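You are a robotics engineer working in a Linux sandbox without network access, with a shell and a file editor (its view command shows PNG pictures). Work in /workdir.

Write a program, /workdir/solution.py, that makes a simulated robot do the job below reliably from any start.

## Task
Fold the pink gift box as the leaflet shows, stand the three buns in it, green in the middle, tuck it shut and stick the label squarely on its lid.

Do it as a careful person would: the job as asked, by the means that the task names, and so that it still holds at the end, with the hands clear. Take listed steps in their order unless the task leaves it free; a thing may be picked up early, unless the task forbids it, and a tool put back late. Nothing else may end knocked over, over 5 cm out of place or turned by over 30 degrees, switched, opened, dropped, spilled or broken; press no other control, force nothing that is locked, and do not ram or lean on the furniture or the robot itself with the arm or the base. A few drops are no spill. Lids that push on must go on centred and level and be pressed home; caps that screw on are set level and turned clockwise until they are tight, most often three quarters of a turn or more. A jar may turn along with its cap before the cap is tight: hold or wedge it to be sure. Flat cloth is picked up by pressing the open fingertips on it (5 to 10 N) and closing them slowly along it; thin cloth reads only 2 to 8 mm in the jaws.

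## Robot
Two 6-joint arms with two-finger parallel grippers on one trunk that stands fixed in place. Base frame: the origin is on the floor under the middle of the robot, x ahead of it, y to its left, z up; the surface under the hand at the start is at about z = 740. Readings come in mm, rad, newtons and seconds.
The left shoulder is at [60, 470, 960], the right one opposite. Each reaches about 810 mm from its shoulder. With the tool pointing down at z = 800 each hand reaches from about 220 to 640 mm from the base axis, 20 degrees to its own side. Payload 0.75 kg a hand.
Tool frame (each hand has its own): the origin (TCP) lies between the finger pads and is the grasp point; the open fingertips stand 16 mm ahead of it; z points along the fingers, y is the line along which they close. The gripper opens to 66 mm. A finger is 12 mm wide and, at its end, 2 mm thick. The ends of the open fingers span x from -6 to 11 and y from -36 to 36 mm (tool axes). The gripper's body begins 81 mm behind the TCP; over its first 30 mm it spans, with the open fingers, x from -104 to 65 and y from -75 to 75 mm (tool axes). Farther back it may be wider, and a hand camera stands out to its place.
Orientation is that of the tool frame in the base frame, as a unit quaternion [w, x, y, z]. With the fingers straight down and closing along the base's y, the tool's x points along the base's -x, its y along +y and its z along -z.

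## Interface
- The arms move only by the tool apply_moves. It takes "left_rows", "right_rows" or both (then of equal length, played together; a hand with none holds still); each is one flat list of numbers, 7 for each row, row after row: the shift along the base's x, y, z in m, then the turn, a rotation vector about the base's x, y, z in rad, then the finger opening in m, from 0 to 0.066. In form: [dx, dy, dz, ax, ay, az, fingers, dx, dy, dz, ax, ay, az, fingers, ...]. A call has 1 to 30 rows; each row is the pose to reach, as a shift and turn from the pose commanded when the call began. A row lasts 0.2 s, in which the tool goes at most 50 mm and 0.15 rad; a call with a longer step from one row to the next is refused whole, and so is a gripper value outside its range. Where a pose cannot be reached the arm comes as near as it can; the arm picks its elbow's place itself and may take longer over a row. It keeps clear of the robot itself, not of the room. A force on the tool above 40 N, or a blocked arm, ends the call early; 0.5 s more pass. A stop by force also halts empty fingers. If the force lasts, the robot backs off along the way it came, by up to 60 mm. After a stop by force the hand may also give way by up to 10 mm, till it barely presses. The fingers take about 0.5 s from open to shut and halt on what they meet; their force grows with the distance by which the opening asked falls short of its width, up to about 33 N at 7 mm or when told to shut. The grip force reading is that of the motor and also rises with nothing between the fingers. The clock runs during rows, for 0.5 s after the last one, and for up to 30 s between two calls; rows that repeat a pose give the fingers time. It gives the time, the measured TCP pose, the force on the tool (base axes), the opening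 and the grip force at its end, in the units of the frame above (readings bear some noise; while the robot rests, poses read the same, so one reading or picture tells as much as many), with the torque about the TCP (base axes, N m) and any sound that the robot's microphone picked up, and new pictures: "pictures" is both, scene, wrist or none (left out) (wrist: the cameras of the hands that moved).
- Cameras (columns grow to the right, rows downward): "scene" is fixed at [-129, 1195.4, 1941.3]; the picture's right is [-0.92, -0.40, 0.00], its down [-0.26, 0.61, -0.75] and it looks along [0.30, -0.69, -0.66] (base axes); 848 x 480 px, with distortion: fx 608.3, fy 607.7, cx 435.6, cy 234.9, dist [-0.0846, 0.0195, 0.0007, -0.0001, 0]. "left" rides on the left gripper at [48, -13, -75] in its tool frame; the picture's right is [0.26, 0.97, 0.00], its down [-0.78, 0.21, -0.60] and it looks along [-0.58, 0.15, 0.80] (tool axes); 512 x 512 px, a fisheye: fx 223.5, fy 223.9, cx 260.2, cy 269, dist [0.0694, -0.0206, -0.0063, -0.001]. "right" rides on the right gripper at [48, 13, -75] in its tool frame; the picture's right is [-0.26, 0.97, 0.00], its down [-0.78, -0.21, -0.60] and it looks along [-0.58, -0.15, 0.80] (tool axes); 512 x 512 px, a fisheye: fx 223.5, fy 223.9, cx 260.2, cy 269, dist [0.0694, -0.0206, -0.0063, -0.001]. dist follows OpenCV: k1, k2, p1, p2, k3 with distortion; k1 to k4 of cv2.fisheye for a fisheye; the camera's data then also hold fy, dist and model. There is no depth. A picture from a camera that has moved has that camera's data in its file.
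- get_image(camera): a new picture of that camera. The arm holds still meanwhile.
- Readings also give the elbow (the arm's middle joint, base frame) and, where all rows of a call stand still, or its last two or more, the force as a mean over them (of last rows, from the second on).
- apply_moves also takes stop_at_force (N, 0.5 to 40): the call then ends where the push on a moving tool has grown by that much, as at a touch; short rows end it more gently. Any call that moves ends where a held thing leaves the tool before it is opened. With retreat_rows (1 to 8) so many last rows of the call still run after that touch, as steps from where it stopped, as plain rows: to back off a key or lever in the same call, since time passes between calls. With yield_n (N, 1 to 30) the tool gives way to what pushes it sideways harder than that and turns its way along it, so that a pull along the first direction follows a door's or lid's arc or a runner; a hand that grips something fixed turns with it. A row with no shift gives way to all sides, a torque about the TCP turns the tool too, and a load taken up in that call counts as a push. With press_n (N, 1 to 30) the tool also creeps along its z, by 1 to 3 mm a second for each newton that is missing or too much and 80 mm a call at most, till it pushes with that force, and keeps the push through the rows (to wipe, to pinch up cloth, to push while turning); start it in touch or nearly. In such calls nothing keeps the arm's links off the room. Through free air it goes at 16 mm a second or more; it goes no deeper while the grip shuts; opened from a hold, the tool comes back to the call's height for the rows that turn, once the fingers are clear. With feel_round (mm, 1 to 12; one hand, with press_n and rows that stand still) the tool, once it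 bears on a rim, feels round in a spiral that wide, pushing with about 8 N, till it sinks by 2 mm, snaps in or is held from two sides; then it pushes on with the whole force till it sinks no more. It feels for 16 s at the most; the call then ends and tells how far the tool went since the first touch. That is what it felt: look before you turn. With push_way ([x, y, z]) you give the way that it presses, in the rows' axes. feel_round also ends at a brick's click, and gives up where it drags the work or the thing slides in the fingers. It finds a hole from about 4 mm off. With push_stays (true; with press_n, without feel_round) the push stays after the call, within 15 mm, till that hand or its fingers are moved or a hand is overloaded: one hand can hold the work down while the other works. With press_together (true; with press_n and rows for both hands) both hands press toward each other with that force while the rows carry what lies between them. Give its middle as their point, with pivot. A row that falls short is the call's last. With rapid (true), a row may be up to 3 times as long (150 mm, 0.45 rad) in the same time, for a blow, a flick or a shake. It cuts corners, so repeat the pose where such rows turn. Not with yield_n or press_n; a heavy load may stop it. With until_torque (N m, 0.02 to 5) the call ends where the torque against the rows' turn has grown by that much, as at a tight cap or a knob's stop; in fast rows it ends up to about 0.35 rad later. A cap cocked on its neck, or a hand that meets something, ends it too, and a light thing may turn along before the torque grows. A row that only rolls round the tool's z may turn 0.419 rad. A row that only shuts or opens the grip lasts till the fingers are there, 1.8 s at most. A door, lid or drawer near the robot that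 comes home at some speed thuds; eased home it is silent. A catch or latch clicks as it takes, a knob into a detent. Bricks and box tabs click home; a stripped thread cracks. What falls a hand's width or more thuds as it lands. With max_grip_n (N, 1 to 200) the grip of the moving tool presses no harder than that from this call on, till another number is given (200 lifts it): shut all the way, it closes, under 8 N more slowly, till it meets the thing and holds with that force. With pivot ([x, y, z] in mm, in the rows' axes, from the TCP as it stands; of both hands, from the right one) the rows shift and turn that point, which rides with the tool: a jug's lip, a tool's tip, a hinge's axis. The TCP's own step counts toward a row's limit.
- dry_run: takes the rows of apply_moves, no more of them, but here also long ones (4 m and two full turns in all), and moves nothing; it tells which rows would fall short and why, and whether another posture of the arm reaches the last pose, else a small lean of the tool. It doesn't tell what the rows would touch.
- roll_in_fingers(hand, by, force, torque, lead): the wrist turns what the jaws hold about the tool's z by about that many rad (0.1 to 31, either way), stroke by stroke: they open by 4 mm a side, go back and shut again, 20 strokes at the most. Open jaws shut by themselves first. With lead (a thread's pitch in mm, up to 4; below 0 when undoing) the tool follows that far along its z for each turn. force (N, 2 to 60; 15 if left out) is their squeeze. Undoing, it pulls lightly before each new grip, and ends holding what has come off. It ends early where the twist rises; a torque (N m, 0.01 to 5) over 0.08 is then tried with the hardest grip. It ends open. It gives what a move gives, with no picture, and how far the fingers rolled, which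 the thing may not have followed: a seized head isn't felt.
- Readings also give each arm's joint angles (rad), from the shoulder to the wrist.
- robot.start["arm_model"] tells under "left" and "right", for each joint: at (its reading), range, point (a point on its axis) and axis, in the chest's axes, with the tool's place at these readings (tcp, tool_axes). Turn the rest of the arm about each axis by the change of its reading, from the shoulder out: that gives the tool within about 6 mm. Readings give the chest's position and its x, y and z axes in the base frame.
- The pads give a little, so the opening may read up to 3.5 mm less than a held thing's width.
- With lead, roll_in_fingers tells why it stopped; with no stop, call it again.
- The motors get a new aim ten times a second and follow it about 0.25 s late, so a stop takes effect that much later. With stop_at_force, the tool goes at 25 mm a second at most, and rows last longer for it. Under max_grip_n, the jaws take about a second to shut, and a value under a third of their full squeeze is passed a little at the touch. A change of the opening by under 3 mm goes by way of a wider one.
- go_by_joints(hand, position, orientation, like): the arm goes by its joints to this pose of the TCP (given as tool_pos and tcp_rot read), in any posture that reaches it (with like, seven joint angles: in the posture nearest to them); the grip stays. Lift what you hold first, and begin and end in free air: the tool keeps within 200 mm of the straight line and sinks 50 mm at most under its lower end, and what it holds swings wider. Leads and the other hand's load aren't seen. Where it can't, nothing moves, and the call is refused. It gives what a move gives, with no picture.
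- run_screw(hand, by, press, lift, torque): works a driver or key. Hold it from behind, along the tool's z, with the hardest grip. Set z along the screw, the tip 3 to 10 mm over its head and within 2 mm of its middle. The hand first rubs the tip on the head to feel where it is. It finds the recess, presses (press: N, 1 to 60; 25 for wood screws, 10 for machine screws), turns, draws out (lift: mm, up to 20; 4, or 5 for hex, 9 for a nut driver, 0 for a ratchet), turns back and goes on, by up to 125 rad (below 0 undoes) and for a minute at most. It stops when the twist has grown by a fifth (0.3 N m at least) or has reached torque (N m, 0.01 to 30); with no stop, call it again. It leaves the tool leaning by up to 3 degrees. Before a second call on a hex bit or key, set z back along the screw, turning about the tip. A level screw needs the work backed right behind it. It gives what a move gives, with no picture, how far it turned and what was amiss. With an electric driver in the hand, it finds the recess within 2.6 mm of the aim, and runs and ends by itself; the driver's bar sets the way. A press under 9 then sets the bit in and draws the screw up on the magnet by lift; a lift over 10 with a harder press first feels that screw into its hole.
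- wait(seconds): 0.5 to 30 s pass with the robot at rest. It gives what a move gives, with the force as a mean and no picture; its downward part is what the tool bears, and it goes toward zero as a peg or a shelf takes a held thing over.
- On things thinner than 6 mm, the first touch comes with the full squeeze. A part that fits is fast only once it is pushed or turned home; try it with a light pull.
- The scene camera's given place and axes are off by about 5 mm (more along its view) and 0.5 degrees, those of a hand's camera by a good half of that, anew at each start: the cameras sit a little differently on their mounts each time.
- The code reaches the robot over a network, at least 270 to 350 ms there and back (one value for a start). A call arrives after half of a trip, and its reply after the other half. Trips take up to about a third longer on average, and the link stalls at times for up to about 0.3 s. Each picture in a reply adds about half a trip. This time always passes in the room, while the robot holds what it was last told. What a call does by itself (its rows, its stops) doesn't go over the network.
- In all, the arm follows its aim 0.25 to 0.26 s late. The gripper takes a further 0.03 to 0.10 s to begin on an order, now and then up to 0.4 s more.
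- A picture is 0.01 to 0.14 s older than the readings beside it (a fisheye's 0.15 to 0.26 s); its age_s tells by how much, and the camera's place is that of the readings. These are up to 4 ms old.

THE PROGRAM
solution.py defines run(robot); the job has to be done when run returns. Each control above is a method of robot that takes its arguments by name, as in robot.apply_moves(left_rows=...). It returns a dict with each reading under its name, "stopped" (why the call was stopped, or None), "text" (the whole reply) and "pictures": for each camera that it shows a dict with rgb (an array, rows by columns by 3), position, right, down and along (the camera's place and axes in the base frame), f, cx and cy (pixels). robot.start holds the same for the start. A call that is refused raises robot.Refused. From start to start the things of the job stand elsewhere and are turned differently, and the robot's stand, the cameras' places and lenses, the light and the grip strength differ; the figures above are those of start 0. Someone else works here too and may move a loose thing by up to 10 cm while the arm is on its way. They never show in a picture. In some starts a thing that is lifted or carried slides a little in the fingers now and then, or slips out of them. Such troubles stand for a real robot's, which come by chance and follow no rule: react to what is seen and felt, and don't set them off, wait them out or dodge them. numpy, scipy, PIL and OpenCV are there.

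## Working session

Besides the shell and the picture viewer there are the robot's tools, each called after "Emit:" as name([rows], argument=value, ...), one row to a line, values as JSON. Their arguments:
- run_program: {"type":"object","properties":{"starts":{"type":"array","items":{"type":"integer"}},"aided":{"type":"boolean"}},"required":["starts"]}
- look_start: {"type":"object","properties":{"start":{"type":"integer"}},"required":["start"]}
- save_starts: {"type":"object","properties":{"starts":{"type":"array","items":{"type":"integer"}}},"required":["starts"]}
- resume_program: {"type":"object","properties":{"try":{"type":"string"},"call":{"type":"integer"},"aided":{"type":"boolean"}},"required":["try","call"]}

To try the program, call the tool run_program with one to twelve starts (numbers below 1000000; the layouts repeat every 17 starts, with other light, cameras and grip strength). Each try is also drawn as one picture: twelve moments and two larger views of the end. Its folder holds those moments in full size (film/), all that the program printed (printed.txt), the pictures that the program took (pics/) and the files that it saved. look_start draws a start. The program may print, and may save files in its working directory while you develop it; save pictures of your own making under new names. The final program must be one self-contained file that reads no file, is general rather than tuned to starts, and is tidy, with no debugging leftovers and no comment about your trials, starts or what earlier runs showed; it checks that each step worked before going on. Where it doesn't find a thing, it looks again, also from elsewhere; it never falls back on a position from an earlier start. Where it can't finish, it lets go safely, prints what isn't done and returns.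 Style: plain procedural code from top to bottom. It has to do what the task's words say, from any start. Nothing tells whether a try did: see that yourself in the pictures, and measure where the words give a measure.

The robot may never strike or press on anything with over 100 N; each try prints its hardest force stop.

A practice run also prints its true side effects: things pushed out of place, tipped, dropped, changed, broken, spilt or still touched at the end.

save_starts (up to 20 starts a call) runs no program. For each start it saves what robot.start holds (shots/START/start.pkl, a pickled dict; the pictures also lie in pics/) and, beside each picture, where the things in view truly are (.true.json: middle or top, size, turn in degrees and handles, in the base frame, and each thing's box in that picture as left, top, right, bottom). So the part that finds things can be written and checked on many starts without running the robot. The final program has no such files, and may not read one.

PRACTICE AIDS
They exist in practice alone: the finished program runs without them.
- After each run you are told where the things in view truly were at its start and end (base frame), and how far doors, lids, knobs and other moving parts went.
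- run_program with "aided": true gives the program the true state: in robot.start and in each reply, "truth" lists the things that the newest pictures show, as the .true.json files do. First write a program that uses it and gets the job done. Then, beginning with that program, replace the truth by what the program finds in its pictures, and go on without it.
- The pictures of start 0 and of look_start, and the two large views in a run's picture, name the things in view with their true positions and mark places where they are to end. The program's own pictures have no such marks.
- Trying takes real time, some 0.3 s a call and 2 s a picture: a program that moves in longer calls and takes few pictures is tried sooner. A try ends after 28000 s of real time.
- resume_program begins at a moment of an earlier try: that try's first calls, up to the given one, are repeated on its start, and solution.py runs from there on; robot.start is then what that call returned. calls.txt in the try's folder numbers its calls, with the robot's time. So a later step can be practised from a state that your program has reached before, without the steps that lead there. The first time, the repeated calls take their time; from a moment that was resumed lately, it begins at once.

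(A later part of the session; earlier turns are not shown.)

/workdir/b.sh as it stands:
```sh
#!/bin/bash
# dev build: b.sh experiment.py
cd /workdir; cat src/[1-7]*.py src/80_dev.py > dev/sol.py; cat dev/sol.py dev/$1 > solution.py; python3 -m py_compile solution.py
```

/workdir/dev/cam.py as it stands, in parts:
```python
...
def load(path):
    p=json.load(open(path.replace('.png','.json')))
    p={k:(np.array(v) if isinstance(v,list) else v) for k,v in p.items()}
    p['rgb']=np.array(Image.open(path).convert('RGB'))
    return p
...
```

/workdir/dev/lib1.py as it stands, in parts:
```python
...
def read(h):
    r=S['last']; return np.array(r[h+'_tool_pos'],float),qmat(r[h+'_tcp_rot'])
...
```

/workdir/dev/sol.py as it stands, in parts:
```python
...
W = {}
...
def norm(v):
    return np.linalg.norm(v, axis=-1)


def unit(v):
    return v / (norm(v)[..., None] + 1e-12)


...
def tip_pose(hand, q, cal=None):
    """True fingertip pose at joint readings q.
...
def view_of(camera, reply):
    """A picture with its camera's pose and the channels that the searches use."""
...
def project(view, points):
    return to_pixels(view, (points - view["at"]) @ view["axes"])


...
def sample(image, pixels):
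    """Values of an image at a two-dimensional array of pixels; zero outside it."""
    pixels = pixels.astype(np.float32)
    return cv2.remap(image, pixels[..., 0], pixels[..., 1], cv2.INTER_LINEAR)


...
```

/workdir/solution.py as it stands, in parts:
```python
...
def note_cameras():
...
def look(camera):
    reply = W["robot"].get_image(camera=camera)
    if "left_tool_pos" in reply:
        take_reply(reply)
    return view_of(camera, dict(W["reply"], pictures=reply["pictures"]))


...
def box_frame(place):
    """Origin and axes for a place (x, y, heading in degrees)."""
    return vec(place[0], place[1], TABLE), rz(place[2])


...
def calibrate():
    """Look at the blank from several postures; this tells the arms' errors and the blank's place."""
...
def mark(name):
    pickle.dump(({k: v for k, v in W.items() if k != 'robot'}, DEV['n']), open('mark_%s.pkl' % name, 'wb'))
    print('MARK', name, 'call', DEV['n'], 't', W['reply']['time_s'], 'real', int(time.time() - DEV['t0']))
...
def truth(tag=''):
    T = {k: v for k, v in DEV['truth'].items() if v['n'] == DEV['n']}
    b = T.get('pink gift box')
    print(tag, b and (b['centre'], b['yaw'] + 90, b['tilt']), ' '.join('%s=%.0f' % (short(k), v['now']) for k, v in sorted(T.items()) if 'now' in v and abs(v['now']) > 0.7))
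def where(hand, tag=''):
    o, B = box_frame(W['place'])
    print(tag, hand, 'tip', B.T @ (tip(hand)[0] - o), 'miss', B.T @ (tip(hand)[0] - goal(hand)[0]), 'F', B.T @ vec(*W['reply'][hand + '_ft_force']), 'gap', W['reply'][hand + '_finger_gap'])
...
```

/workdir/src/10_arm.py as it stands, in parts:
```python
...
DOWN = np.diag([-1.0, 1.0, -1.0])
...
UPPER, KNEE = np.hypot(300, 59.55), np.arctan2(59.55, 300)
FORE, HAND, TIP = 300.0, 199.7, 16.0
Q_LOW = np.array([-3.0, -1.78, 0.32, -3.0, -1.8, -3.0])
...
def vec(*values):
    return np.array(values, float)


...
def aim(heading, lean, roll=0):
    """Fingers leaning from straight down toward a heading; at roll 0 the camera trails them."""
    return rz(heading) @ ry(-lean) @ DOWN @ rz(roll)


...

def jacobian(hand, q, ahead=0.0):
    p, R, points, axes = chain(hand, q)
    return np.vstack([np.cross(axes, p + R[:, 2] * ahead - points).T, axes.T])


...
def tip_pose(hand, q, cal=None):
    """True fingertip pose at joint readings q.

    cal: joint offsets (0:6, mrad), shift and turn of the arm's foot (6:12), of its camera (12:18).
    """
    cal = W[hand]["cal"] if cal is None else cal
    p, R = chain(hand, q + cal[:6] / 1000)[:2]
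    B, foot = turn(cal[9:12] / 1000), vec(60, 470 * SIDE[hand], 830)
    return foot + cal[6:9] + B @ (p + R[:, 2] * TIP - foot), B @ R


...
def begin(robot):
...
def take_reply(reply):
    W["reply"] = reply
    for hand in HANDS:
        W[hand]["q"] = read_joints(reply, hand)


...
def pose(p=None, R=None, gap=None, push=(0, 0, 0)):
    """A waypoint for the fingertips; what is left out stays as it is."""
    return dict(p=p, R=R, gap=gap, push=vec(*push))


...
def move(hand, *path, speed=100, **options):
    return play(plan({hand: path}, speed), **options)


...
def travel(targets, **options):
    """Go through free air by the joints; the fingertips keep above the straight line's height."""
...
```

```bash
cd /workdir; cat $(ls -d runs/* | tail -1)/log.txt
```

```text
[8] calibration 14 [347.2   9.2   0.4] [3.2 1.  1.7 1.2 1.1 0.9 0.8 0.9 1.2 1.8 1.2 1.2 0.9 1. ] [  4.9  -0.3  13.2 -32.1   5.6  49.4  -1.2   1.2   0.9  -0.2  -2.3  -1.2  -2.6   1.5   3.6  -1.3  -3.9  -0.9] [-12.7   8.9   0.   74.4  -1.9  -0.7   1.2  -1.2   1.2   5.7  -3.8  -3.2  -1.1   1.8  -2.7   0.7  -1.6  -0.3]
[8] MARK cal call 8 t 38.3 real 30
[31] dict_keys(['stopped', 'text', 'time_s', 'left_tool_pos', 'left_tcp_rot', 'left_ft_force', 'left_mean force', 'left_torque', 'left_finger_gap', 'left_grip_force', 'left_joint angles', 'left_elbow', 'right_tool_pos', 'right_tcp_rot', 'right_ft_force', 'right_mean force', 'right_torque', 'right_finger_gap', 'right_grip_force', 'right_joint angles', 'right_elbow', "right joints allow a turn about the tool's z of", 'chest position', 'chest axes', 'truth', 'pictures'])
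[34] high right tip [  3.4 -31.1  62.1] miss [ 0.7 -1.9  2.1] F [-3.6 -6.   0.6] gap 0.0
[35] low right tip [  3.4 -30.   15.2] miss [ 0.8 -0.8  3.2] F [0.6 0.9 0.9] gap 0.0
[38] settled right tip [  3.7 -27.8  14.4] miss [1.1 1.4 2.4] F [-1.7 -3.8 -0.2] gap 0.0
[40] 748 right tip [  5.4 -28.2  10.3] miss [2.8 1.  2.3] F [-1.8 -4.1  0.7] gap 0.0
[41] 745 right tip [  4.9 -29.2   5.9] miss [2.2 0.  0.9] F [-3.  -5.2  1. ] gap 0.0
[42] 743 right tip [  5.4 -28.3   5.3] miss [2.7 0.9 2.3] F [-1.7 -2.6  1.5] gap 0.0
[43] 741 right tip [  5.4 -28.6   2.9] miss [2.7 0.6 1.9] F [-2.7 -3.3  0.7] gap 0.0
[44] 739 right tip [  5.2 -28.7   2.1] miss [2.6 0.5 3.1] F [-3.1 -4.8  3.1] gap 0.0
[45] 736 right tip [  6.  -28.    2.1] miss [3.4 1.2 6.1] F [-5.1 -7.1  8.1] gap 0.0
[46] 733 right tip [  6.5 -27.2   2.1] miss [3.8 2.  9.1] F [-5.  -7.2 10.2] gap 0.0
[47] push 0 right tip [  5.3 -29.2   2.1] miss [ 2.6  0.  -0.9] F [ 3.7  6.5 -2. ] gap 0.0
[47] [ -4.7   8.7 -14.5   1.6   8.5  -7.5]
[48] push 4 right tip [  5.  -30.3   2.3] miss [ 2.4 -1.1 -0.7] F [3.4 5.2 0.6] gap 0.0
[48] [ -4.6   7.9 -13.5  -0.5  12.5  -7.3]
[49] push 8 right tip [  4.9 -30.3   2.3] miss [ 2.3 -1.1 -0.7] F [2.5 4.2 5.8] gap 0.0
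[49] [-4.5  6.1 -9.6 -0.5  8.4 -7.2]
[50] push 12 right tip [  5.1 -30.2   2.4] miss [ 2.4 -1.  -0.6] F [3.9 5.1 9.3] gap 0.0
[50] [-4.7  4.1 -6.  -0.4  3.6 -7.2]
[53] high right tip [  2.8 -31.   61.3] miss [ 0.1 -1.8  1.3] F [ 3.5  3.6 -0.9] gap 0.0
[54] low right tip [  2.1 -31.3  14. ] miss [-0.5 -2.1  2. ] F [-1.7 -2.6  2. ] gap 0.0
[57] settled right tip [  3.  -29.3  11.6] miss [ 0.3 -0.1 -0.4] F [ 2.7  4.4 -3.4] gap 0.0
[59] 748 right tip [  2.8 -30.2   8.8] miss [ 0.2 -1.   0.8] F [-0.8 -3.   1.2] gap 0.0
[60] 745 right tip [  2.1 -30.4   5. ] miss [-0.6 -1.2 -0. ] F [-2.6 -3.1  2.3] gap 0.0
[61] 743 right tip [  2.3 -29.7   3.2] miss [-0.3 -0.5  0.2] F [-1.9 -3.5  3.3] gap 0.0
[62] 741 right tip [  2.7 -28.7   3.1] miss [0.  0.5 2.1] F [-1.5 -2.5  3.2] gap 0.0
[63] 739 right tip [  3.  -28.3   2.6] miss [0.3 0.9 3.6] F [-2.9 -4.5  5.7] gap 0.0
[64] 736 right tip [  3.7 -26.4   2.5] miss [1.  2.8 6.5] F [-3.9 -5.6  9.2] gap 0.0
[65] 733 right tip [  4.3 -24.8   2.6] miss [1.7 4.4 9.6] F [-3.1 -6.2 12.2] gap 0.0
[66] push 0 right tip [  2.2 -28.3   2.9] miss [-0.4  0.9 -0.1] F [ 2.1  3.4 -3. ] gap 0.0
[66] [ 2.7  0.3  0.2  1.  -4.4 -0.5]
[67] push 4 right tip [  1.1 -28.8   2.9] miss [-1.6  0.4 -0.1] F [3.3 3.7 0.7] gap 0.0
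[67] [ 2.4 -1.1  4.2  8.3 -2.7 -5.3]
[68] push 8 right tip [ -0.  -30.6   2.7] miss [-2.7 -1.4 -0.3] F [1.3 2.3 4.4] gap 0.0
[68] [  2.6  -3.5   5.3 -11.3   4.    9.9]
[69] push 12 right tip [ -0.3 -30.8   2.6] miss [-2.9 -1.6 -0.4] F [3.2 2.5 8.1] gap 0.0
[69] [ 2.3 -3.7  6.7 -7.7  3.9  6.5]
[72] high right tip [  4.2 -30.9  60.9] miss [ 1.6 -1.7  0.9] F [ 2.3  3.4 -2.3] gap 0.0
[73] low right tip [  3.5 -32.2  12.1] miss [ 0.9 -3.   0.1] F [-2.6 -3.4  1.8] gap 0.0
[76] settled right tip [  3.7 -28.8  12.4] miss [1.1 0.4 0.4] F [ 2.1  2.7 -3. ] gap 0.0
[78] 748 right tip [  5.1 -27.2  12.1] miss [2.4 2.  4.1] F [-0.3 -1.   2.3] gap 0.0
[79] 745 right tip [  4.6 -27.6   8.4] miss [2.  1.6 3.4] F [-0.2 -1.6  2.1] gap 0.0
[80] 743 right tip [  4.3 -27.8   6. ] miss [1.7 1.4 3. ] F [-1.6 -1.2  2.9] gap 0.0
[81] 741 right tip [  4.2 -28.1   4.2] miss [1.6 1.1 3.2] F [-1.6 -2.7  4.5] gap 0.0
[82] 739 right tip [  4.6 -27.4   4. ] miss [1.9 1.8 5. ] F [-3.6 -3.5  6.4] gap 0.0
[83] 736 right tip [  5.6 -26.    3.7] miss [2.9 3.2 7.7] F [-3.5 -5.5 10.2] gap 0.0
[84] 733 right tip [  6.4 -24.5   3.8] miss [ 3.7  4.7 10.8] F [-3.1 -5.7 12.3] gap 0.0
[85] push 0 right tip [  2.8 -28.8   4.2] miss [0.2 0.4 1.2] F [ 2.7  2.8 -4. ] gap 0.0
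[85] [ 1.5 -3.1 -0.  -5.2 -2.7  4.9]
[86] push 4 right tip [  2.6 -29.    4.1] miss [-0.1  0.2  1.1] F [3.3 3.1 0.1] gap 0.0
[86] [ 2.  -4.   5.3 13.5 -6.  -5.2]
[87] push 8 right tip [  2.1 -29.9   3.9] miss [-0.5 -0.7  0.9] F [1.5 2.  5.6] gap 0.0
[87] [ 2.1 -5.7  6.  -0.8 -6.3  4.6]
[88] push 12 right tip [  1.8 -30.4   3.8] miss [-0.8 -1.2  0.8] F [1.8 2.2 8.9] gap 0.0
[88] [ 2.  -6.4  7.  -5.4 -6.1  6.7]
[90] real 141
```

```bash
cd /workdir/dev; cat > u.py <<'EOF'
import pickle, glob, sys
from PIL import Image, ImageDraw
from sol import *
import sol, builtins
print=builtins.print; sol.print=print
def rdir(r): return r if '/' in str(r) else sorted(glob.glob('/workdir/runs/%s*'%r))[-1]
def logs(r=''):
    L={}
    with open(rdir(r)+'/log.pkl','rb') as f:
        while True:
            try: x=pickle.load(f); L[x['n']]=x
            except EOFError: return L
def usemark(r,name): W.update(pickle.load(open(rdir(r)+'/mark_%s.pkl'%name,'rb'))[0])
def sheet(ims,cols=3,path='/workdir/pics/a.png',size=None,names=None):
    ims=[i if isinstance(i,Image.Image) else Image.fromarray(np.ascontiguousarray(i)) for i in ims]
    if size: ims=[i.resize((size,int(size*i.height/i.width)),Image.BICUBIC) for i in ims]
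    w=max(i.width for i in ims); h=max(i.height for i in ims); cols=min(cols,len(ims))
    S=Image.new('RGB',(w*cols,h*((len(ims)+cols-1)//cols)))
    for k,i in enumerate(ims):
        S.paste(i,(w*(k%cols),h*(k//cols)))
        if names: ImageDraw.Draw(S).text((w*(k%cols)+3,h*(k//cols)+2),str(names[k]),fill=(255,255,0))
    S.save(path)
EOF
cat > v4.py <<'EOF'
from u import *
L=logs('005'); usemark('005','cal'); ims=[];N=[]
for n,r in L.items():
    if r['call']!='get_image' or 'left' not in r['pictures']: continue
    v=view_of('left',r); p,R=tip_pose('right',v['joints']['right']); d=R.T@unit(v['at']-p)
    if max(abs(d[:2]))<0.9*norm(d[:2]): continue
    ax=0 if abs(d[1])>abs(d[0]) else 1
    a,b=np.meshgrid(np.arange(-120,120,0.5),np.arange(-200,20,0.5))
    im=sample(v['rgb'],project(v,p+a[...,None]*R[:,ax]+b[...,None]*R[:,2])); im=(255*(im/255.)**0.6).astype(np.uint8)
    im[::40,::4]=255; im[::4,::40]=255; im[400,:]=(255,0,0); im[:,240]=(255,0,0)
    ims.append(im); N.append(f'{n} axis {"xy"[ax]} view {d}')
sheet(ims,4,names=N)
EOF
python3 v4.py
```

```text
Traceback (most recent call last):
  File "/workdir/dev/v4.py", line 5, in <module>
    v=view_of('left',r); p,R=tip_pose('right',v['joints']['right']); d=R.T@unit(v['at']-p)
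  File "/workdir/dev/sol.py", line 372, in view_of
    view["joints"] = {hand: read_joints(reply, hand) for hand in HANDS}
                            ~~~~~~~~~~~^^^^^^^^^^^^^
  File "/workdir/dev/sol.py", line 166, in read_joints
    q = np.delete(vec(*reply[hand + "_joint angles"]), 2)
                       ~~~~~^^^^^^^^^^^^^^^^^^^^^^^^
KeyError: 'left_joint angles'
```

View /workdir/pics/a.png

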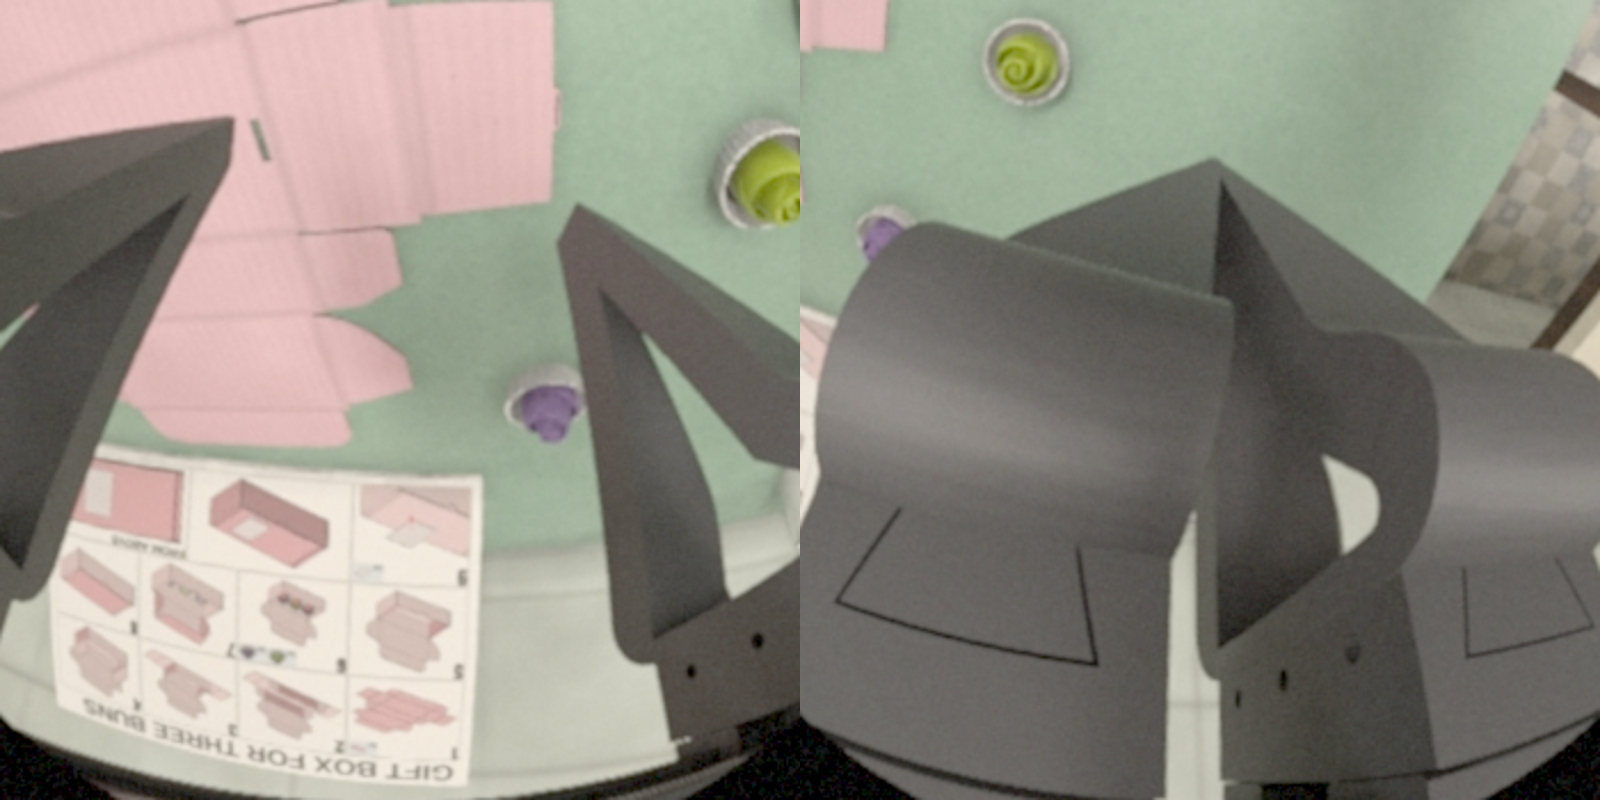

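```bash
cd /workdir/dev; sed -i "s/try: x=pickle.load(f); L\[x\['n'\]\]=x/try: x=pickle.load(f); L[x['n']]=dict(L.get(x['n']-1,{}),**x) if x['call']=='get_image' else x/" u.py; rm ../pics/a.png; python3 v4.py
```

```text
(no output)
```

View /workdir/pics/a.png

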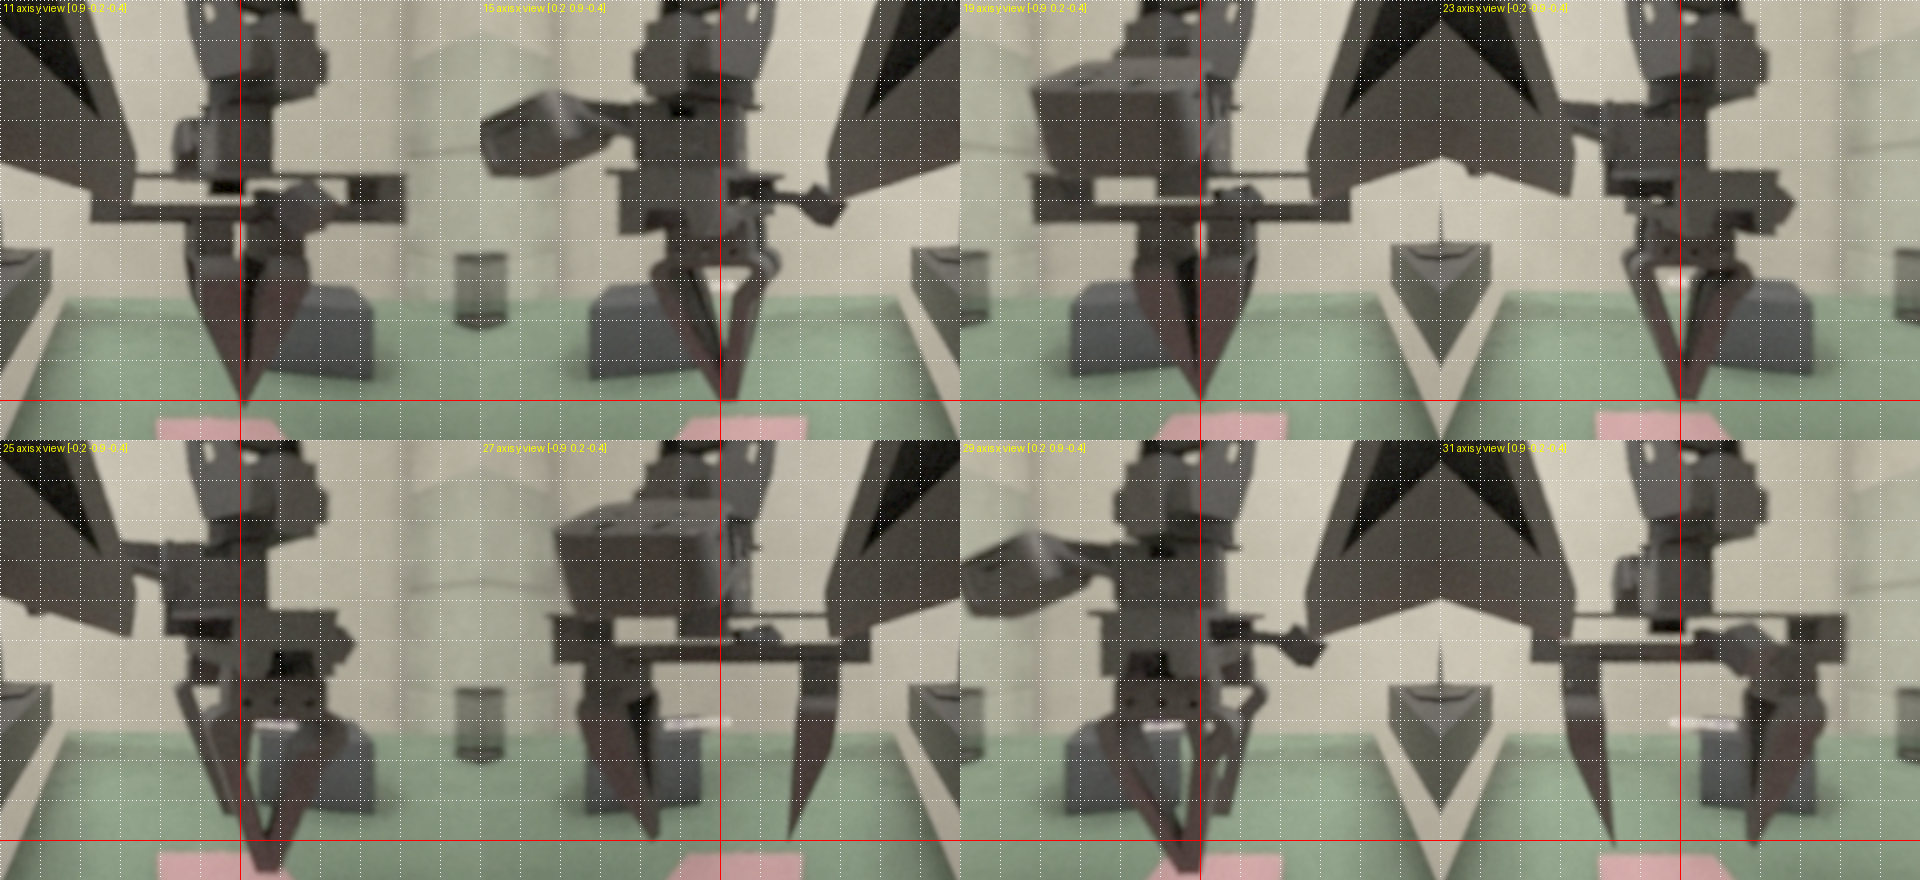

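```bash
cd /workdir
python3 - <<'EOF'
s=open('/workdir/src/10_arm.py').read()
s=s.replace("FORE, HAND, TIP = 300.0, 199.7, 16.0","FORE, HAND = 300.0, 199.7\nTIP = np.array([3.0, 0.0, 16.0])")
s=s.replace("def jacobian(hand, q, ahead=0.0):","def jacobian(hand, q, ahead=(0, 0, 0)):").replace("p + R[:, 2] * ahead","p + R @ ahead").replace("R[:, 2] * TIP","R @ TIP")
open('/workdir/src/10_arm.py','w').write(s)
EOF
cat > src/30_box.py <<'EOF'


# ---------------------------------------------------------------- poses in the box's axes

def at(point, R=None, gap=None, push=(0, 0, 0), finger=0):
    """A waypoint in the box's axes. With finger = +1 or -1 the point is that finger's inner edge."""
    origin, B = box_frame(W["place"])
    p = origin + B @ vec(*point)
    if finger:
        p = p - finger * gap / 2 * (B @ R)[:, 1]
    return pose(p, None if R is None else B @ R, gap, B @ vec(*push))


def in_box(p):
    origin, B = box_frame(W["place"])
    return (p - origin) @ B


def cos(deg):
    return np.cos(np.radians(deg))


def sin(deg):
    return np.sin(np.radians(deg))
EOF
cd dev; cat > e5.py <<'EOF'
def dev(robot):
    begin(robot); note_cameras(); calibrate(); mark('cal')
    H=aim(-60,20,60); R=aim(90,48,90); f=1 if R[2,1]<0 else -1
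    travel({'left':at((0,50,50),H,66),'right':at((-75,-156,40),R,66,finger=f)})
    move('left',at((0,50,3)),at((0,50,3),push=(0,0,-12)),speed=50)
    P=lambda x,y,z,push=(0,0,0):at((x,y,z),R,66,push,f)
    move('right',P(-75,-156,0),P(-75,-156,0,(0,0,-2)),speed=40,pictures='both'); where('right'); truth(); mark('ear')
    for y in (-150,-146,-142,-138):
        move('right',P(-75,y,0,(0,0,-1)),speed=20); where('right',y); truth()
    for z in (2,4,7,12):
        move('right',P(-75,-138,z),speed=20); where('right',z); truth()
    arc=lambda a,r=36:P(-75,-100-r*cos(a),1.5+r*sin(a))
    a0=15
    for a in (45,90,120,150,170):
        move('right',*[arc(b) for b in np.linspace(a0,a,8)],speed=40,pictures='wrist'); where('right',a); truth('pushed')
        a0=max(5,a-110)
        move('right',*[arc(b) for b in np.linspace(a,a0,8)],speed=40); truth('released')
    move('right',P(-75,-170,40)); truth('away'); take_reply(robot.wait(seconds=15)); truth('15 s')
    move('right',P(25,-235,30),P(25,-235,0),P(25,-235,0,(0,0,-2)),speed=60,pictures='both')
    for y in (-226,-222,-218,-214):
        move('right',P(25,y,0,(0,0,-1)),speed=20); where('right',y); truth()
    for y,z in ((-214,3),(-214,8),(-210,20),(-200,40),(-180,65),(-150,80),(-120,85)):
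        move('right',P(25,y,z),speed=30); where('right',z); truth()
    look('scene'); truth()
    move('right',P(25,-200,60),P(25,-250,60),pictures='both'); truth()
EOF
../b.sh e5.py; python3 fake.py
```

```text
  near singular 4 left [0.85, 0.14, 2.22, 0.55, 0.22, -2.1]
  near singular 4 right [0.85, 0.14, 2.22, 0.55, 0.22, -2.1]
Traceback (most recent call last):
  File "/workdir/solution.py", line 640, in run
    try: dev(Spy(robot))
         ~~~^^^^^^^^^^^^
  File "/workdir/solution.py", line 660, in dev
    move('right',P(-75,-170,40)); truth('away'); take_reply(robot.wait(seconds=15)); truth('15 s')
                                                            ~~~~~~~~~~^^^^^^^^^^^^
  File "/workdir/solution.py", line 618, in call
    r = getattr(s.r, name)(**k)
        ~~~~~~~^^^^^^^^^^^
AttributeError: 'Fake' object has no attribute 'wait'

fake ok 30 calls 85 s [355.  20.   0.]
```

Emit:
run_program(starts=[9], aided=true)

```text
start 9: the program ran to its end; ended at 52 s after 14 calls; force stops 1, the hardest at 46 N; side effects: gift box is still touched; picture: runs/006_start9/film.png
truly, at the start (base frame, mm): pink gift box middle [351.0, 5.0, 741.0], turned -90.0 degrees; purple cased bun middle [291.0, 362.0, 759.0], turned -103.0 degrees; green cased bun middle [383.0, 335.0, 759.0], turned -61.0 degrees; purple cased bun middle [547.0, 235.0, 759.0], turned 18.0 degrees; order label middle [438.0, -392.0, 815.0], turned -74.0 degrees; pink gift box right outer wall middle [351.0, -127.0, 741.0], turned to -0.0 degrees (shut 90.0, open 0.0); pink gift box right front ear middle [272.0, -117.0, 741.0], turned to -0.0 degrees (shut 90.0, open 0.0); pink gift box right wall top middle [351.0, -160.0, 741.0], turned to -0.0 degrees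 (shut 90.0, open 0.0); pink gift box right back ear middle [430.0, -117.0, 741.0], turned to 0.0 degrees (shut 90.0, open 0.0); pink gift box front wall middle [271.0, 5.0, 741.0], turned to 0.0 degrees (shut 90.0, open 0.0); pink gift box right inner wall middle [351.0, -191.0, 741.0], turned to -0.0 degrees (shut 90.0, open 0.0); pink gift box back wall middle [432.0, 5.0, 741.0], turned to -0.0 degrees (shut 90.0, open 0.0); pink gift box right lid wing middle [511.0, -108.0, 741.0], turned to 0.0 degrees (shut 90.0, open 0.0); pink gift box lid middle [510.0, 5.0, 741.0], turned to -0.0 degrees (shut 90.0, open 0.0); pink gift box left inner wall middle [351.0, 202.0, 741.0], turned to -0.0 degrees (shut 90.0, open 0.0); pink gift box left outer wall middle [351.0, 138.0, 741.0], turned to -0.0 degrees (shut 90.0, open 0.0)
truly, at the end (base frame, mm): pink gift box middle [353.0, 2.0, 741.0], turned -90.0 degrees; purple cased bun middle [291.0, 362.0, 759.0], turned -103.0 degrees; green cased bun middle [383.0, 335.0, 759.0], turned -61.0 degrees; purple cased bun middle [547.0, 235.0, 759.0], turned 18.0 degrees; order label middle [438.0, -392.0, 815.0], turned -74.0 degrees; pink gift box right front ear middle [274.0, -121.0, 742.0], turned to 0.0 degrees (shut 90.0, open 0.0); pink gift box right outer wall middle [353.0, -131.0, 742.0], turned to 0.2 degrees (shut 90.0, open 0.0); pink gift box left outer wall middle [353.0, 134.0, 742.0], turned to 0.0 degrees (shut 90.0, open 0.0); pink gift box right wall top middle [353.0, -163.0, 742.0], turned to -0.0 degrees (shut 90.0, open 0.0); pink gift box front wall middle [272.0, 2.0, 742.0], turned to 0.1 degrees (shut 90.0, open 0.0); pink gift box right inner wall middle [353.0, -195.0, 742.0], turned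 to -0.0 degrees (shut 90.0, open 0.0); pink gift box back wall middle [433.0, 2.0, 742.0], turned to 0.0 degrees (shut 90.0, open 0.0); pink gift box left front ear middle [273.0, 124.0, 742.0], turned to 0.0 degrees (shut 90.0, open 0.0); pink gift box left back ear middle [432.0, 124.0, 742.0], turned to 0.0 degrees (shut 90.0, open 0.0); pink gift box left wall top middle [352.0, 167.0, 742.0], turned to -0.0 degrees (shut 90.0, open 0.0); pink gift box left inner wall middle [352.0, 198.0, 742.0], turned to -0.0 degrees (shut 90.0, open 0.0)
truly, parts that move: pink gift box right outer wall turns from 90 (shut) to 0 (open) degrees: -0 at the start, -0 to 0.2 on the way, 0.2 at the end; pink gift box right front ear turns from 90 (shut) to 0 (open) degrees: -0 at the start, -0 to -0 on the way, 0 at the end; pink gift box right wall top turns from 90 (shut) to 0 (open) degrees: -0 at the start, -0 to -0 on the way, -0 at the end; pink gift box right back ear turns from 90 (shut) to 0 (open) degrees: 0 at the start, 0 to 0 on the way, 0 at the end; pink gift box front wall turns from 90 (shut) to 0 (open) degrees: 0 at the start, 0 to 0.1 on the way, 0.1 at the end; pink gift box right inner wall turns from 90 (shut) to 0 (open) degrees: -0 at the start, -0 to -0 on the way, -0 at the end; pink gift box back wall turns from 90 (shut) to 0 (open) degrees: -0 at the start, -0 to -0 on the way, 0 at the end; pink gift box right lid wing turns from 90 (shut) to 0 (open) degrees: 0 at the start, 0 to 0 on the way, 0 at the end
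Traceback (most recent call last):
  File "solution.py", line 640, in run
    try: dev(Spy(robot))
         ~~~^^^^^^^^^^^^
  File "solution.py", line 651, in dev
    move('right',P(-75,y,0,(0,0,-1)),speed=20); where('right',y); truth()
    ~~~~^^^^^^^^^^^^^^^^^^^^^^^^^^^^^^^^^^^^^^
  File "solution.py", line 278, in move
    return play(plan({hand: path}, speed), **options)
  File "solution.py", line 241, in play
    raise Trouble("the arm stopped: %s" % (reply["stopped"] or reply[short[0]]))
<run_path>.Trouble: the arm stopped: stopped in row 1 (right hand): the force on the tool passed its limit at 46 N (the readings are from after the stop); the commanded pose is now the measured one
```

```bash
cd /workdir; cat $(ls -d runs/* | tail -1)/log.txt
```

```text
[8] calibration 14 [347.6   8.8   0.4] [0.9 1.2 2.  0.9 1.2 1.3 1.2 1.6 1.1 1.6 1.  1.5 1.2 1.3] [  4.3   1.   11.6 -31.5   6.   48.8  -1.2   0.9   1.3  -0.1  -1.6  -1.1  -2.7   1.5   3.6  -0.8  -3.8  -0.9] [-14.    7.9   0.9  73.4  -1.9  -1.9   1.2  -0.9   1.    6.   -2.6  -3.5  -1.    1.9  -3.1   1.2  -1.6  -0.3]
[8] MARK cal call 8 t 38.3 real 28
[11]  right tip [ -76.4 -134.5   25.2] miss [-1.4 -0.6  0.7] F [-4.4 -4.9 11.7] gap 65.1
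[11]  ([353.0, 2.0, 741.0], 0.0, 0) 
[11] MARK ear call 11 t 47.4 real 36
[12] -150 right tip [ -75.6 -134.3   25.2] miss [-0.6 -6.4  0.7] F [ -8.  -18.2  22.7] gap 65.0
[12]  ([353.0, 2.0, 741.0], 0.0, 0) 
[13] -146 right tip [ -75.3 -134.    25.2] miss [ -0.3 -10.    0.7] F [-11.5 -23.7  26.7] gap 65.1
[13]  ([353.0, 2.0, 741.0], 0.0, 0) 
[14] apply_moves {'stopped': 'stopped in row 1 (right hand): the force on the tool passed its limit at 46 N (the readings are from after the stop); the commanded pose is now the measured one', 'stopped in row 1 (right hand)': 'the force on the tool passed its limit at 46 N (the readings are from after the stop); the commanded pose is now the measured one'}
[14] Traceback (most recent call last):
  File "solution.py", line 640, in run
    try: dev(Spy(robot))
         ~~~^^^^^^^^^^^^
  File "solution.py", line 651, in dev
    move('right',P(-75,y,0,(0,0,-1)),speed=20); where('right',y); truth()
    ~~~~^^^^^^^^^^^^^^^^^^^^^^^^^^^^^^^^^^^^^^
  File "solution.py", line 278, in move
    return play(plan({hand: path}, speed), **options)
  File "solution.py", line 241, in play
    raise Trouble("the arm stopped: %s" % (reply["stopped"] or reply[short[0]]))
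<run_path>.Trouble: the arm stopped: stopped in row 1 (right hand): the force on the tool passed its limit at 46 N (the readings are from after the stop); the commanded pose is now the measured one

[14] real 41
```

```bash
cd /workdir && ls -la . src dev runs && wc -l src/* dev/*.py
```

```text
.:
total 76
drwxr-xr-x  9 agent agent  4096 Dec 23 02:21 .
drwxr-xr-x 22 root  root   4096 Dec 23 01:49 ..
drwxr-xr-x  2 agent agent  4096 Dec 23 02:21 __pycache__
-rwxr-xr-x  1 agent agent   174 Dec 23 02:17 b.sh
drwxr-xr-x  2 agent agent  4096 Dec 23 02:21 dev
drwxr-xr-x  2 agent agent  4096 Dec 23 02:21 pics
drwxr-xr-x 11 agent agent  4096 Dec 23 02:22 runs
drwxr-xr-x 19 agent agent  4096 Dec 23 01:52 shots
-rw-r--r--  1 agent agent 28699 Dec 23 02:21 solution.py
drwxr-xr-x  2 agent agent  4096 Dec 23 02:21 src
drwxr-xr-x  3 agent agent  4096 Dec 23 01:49 start0

dev:
total 356
drwxr-xr-x 2 agent agent   4096 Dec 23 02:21 .
drwxr-xr-x 9 agent agent   4096 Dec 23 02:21 ..
-rw-r--r-- 1 agent agent    891 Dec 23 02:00 a1.py
-rw-r--r-- 1 agent agent    437 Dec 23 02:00 a2.py
-rw-r--r-- 1 agent agent   1419 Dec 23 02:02 a3.py
-rw-r--r-- 1 agent agent   1683 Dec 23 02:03 a4.py
-rw-r--r-- 1 agent agent   1185 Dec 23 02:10 a5.py
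-rw-r--r-- 1 agent agent    514 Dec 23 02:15 a6.py
-rw-r--r-- 1 agent agent   2265 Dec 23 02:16 a7.py
-rw-r--r-- 1 agent agent 229460 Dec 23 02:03 cal.pkl
-rw-r--r-- 1 agent agent   2112 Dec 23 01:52 cam.py
-rw-r--r-- 1 agent agent    751 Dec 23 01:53 e1.py
-rw-r--r-- 1 agent agent    943 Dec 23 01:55 e2.py
-rw-r--r-- 1 agent agent   1427 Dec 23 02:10 e3.py
-rw-r--r-- 1 agent agent   1100 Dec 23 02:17 e4.py
-rw-r--r-- 1 agent agent   1561 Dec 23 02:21 e5.py
-rw-r--r-- 1 agent agent   1849 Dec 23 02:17 fake.py
-rw-r--r-- 1 agent agent   2295 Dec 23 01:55 kin.py
-rw-r--r-- 1 agent agent   1657 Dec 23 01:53 lib0.py
-rw-r--r-- 1 agent agent   1378 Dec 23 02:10 lib1.py
-rw-r--r-- 1 agent agent   3835 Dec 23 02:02 pnp0.py
-rw-r--r-- 1 agent agent  27138 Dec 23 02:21 sol.py
-rw-r--r-- 1 agent agent   1147 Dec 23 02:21 u.py
-rw-r--r-- 1 agent agent    438 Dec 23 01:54 v2.py
-rw-r--r-- 1 agent agent    348 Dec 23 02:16 v3.py
-rw-r--r-- 1 agent agent    687 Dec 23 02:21 v4.py
-rw-r--r-- 1 agent agent    475 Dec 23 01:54 v_leaf.py

runs:
total 44
drwxr-xr-x 11 agent agent 4096 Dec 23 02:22 .
drwxr-xr-x  9 agent agent 4096 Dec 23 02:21 ..
drwxr-xr-x  4 agent agent 4096 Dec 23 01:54 002_start13
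drwxr-xr-x  4 agent agent 4096 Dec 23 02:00 003_start1
drwxr-xr-x  4 agent agent 4096 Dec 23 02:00 003_start12
drwxr-xr-x  4 agent agent 4096 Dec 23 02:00 003_start13
drwxr-xr-x  4 agent agent 4096 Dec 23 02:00 003_start9
drwxr-xr-x  4 agent agent 4096 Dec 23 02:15 004_start12
drwxr-xr-x  4 agent agent 4096 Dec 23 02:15 004_start9
drwxr-xr-x  4 agent agent 4096 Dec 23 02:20 005_start9
drwxr-xr-x  4 agent agent 4096 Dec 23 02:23 006_start9

src:
total 44
drwxr-xr-x 2 agent agent  4096 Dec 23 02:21 .
drwxr-xr-x 9 agent agent  4096 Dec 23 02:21 ..
-rw-r--r-- 1 agent agent 13256 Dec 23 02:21 10_arm.py
-rw-r--r-- 1 agent agent 10949 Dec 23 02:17 20_see.py
-rw-r--r-- 1 agent agent   645 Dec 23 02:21 30_box.py
-rw-r--r-- 1 agent agent  2288 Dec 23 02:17 80_dev.py
  343 src/10_arm.py
  235 src/20_see.py
   24 src/30_box.py
   40 src/80_dev.py
   18 dev/a1.py
    8 dev/a2.py
   19 dev/a3.py
   31 dev/a4.py
   19 dev/a5.py
    8 dev/a6.py
   38 dev/a7.py
   44 dev/cam.py
   13 dev/e1.py
   17 dev/e2.py
   17 dev/e3.py
   17 dev/e4.py
   25 dev/e5.py
   27 dev/fake.py
   42 dev/kin.py
   34 dev/lib0.py
   30 dev/lib1.py
   56 dev/pnp0.py
  642 dev/sol.py
   22 dev/u.py
   10 dev/v2.py
    8 dev/v3.py
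   12 dev/v4.py
    8 dev/v_leaf.py
 1807 total
```

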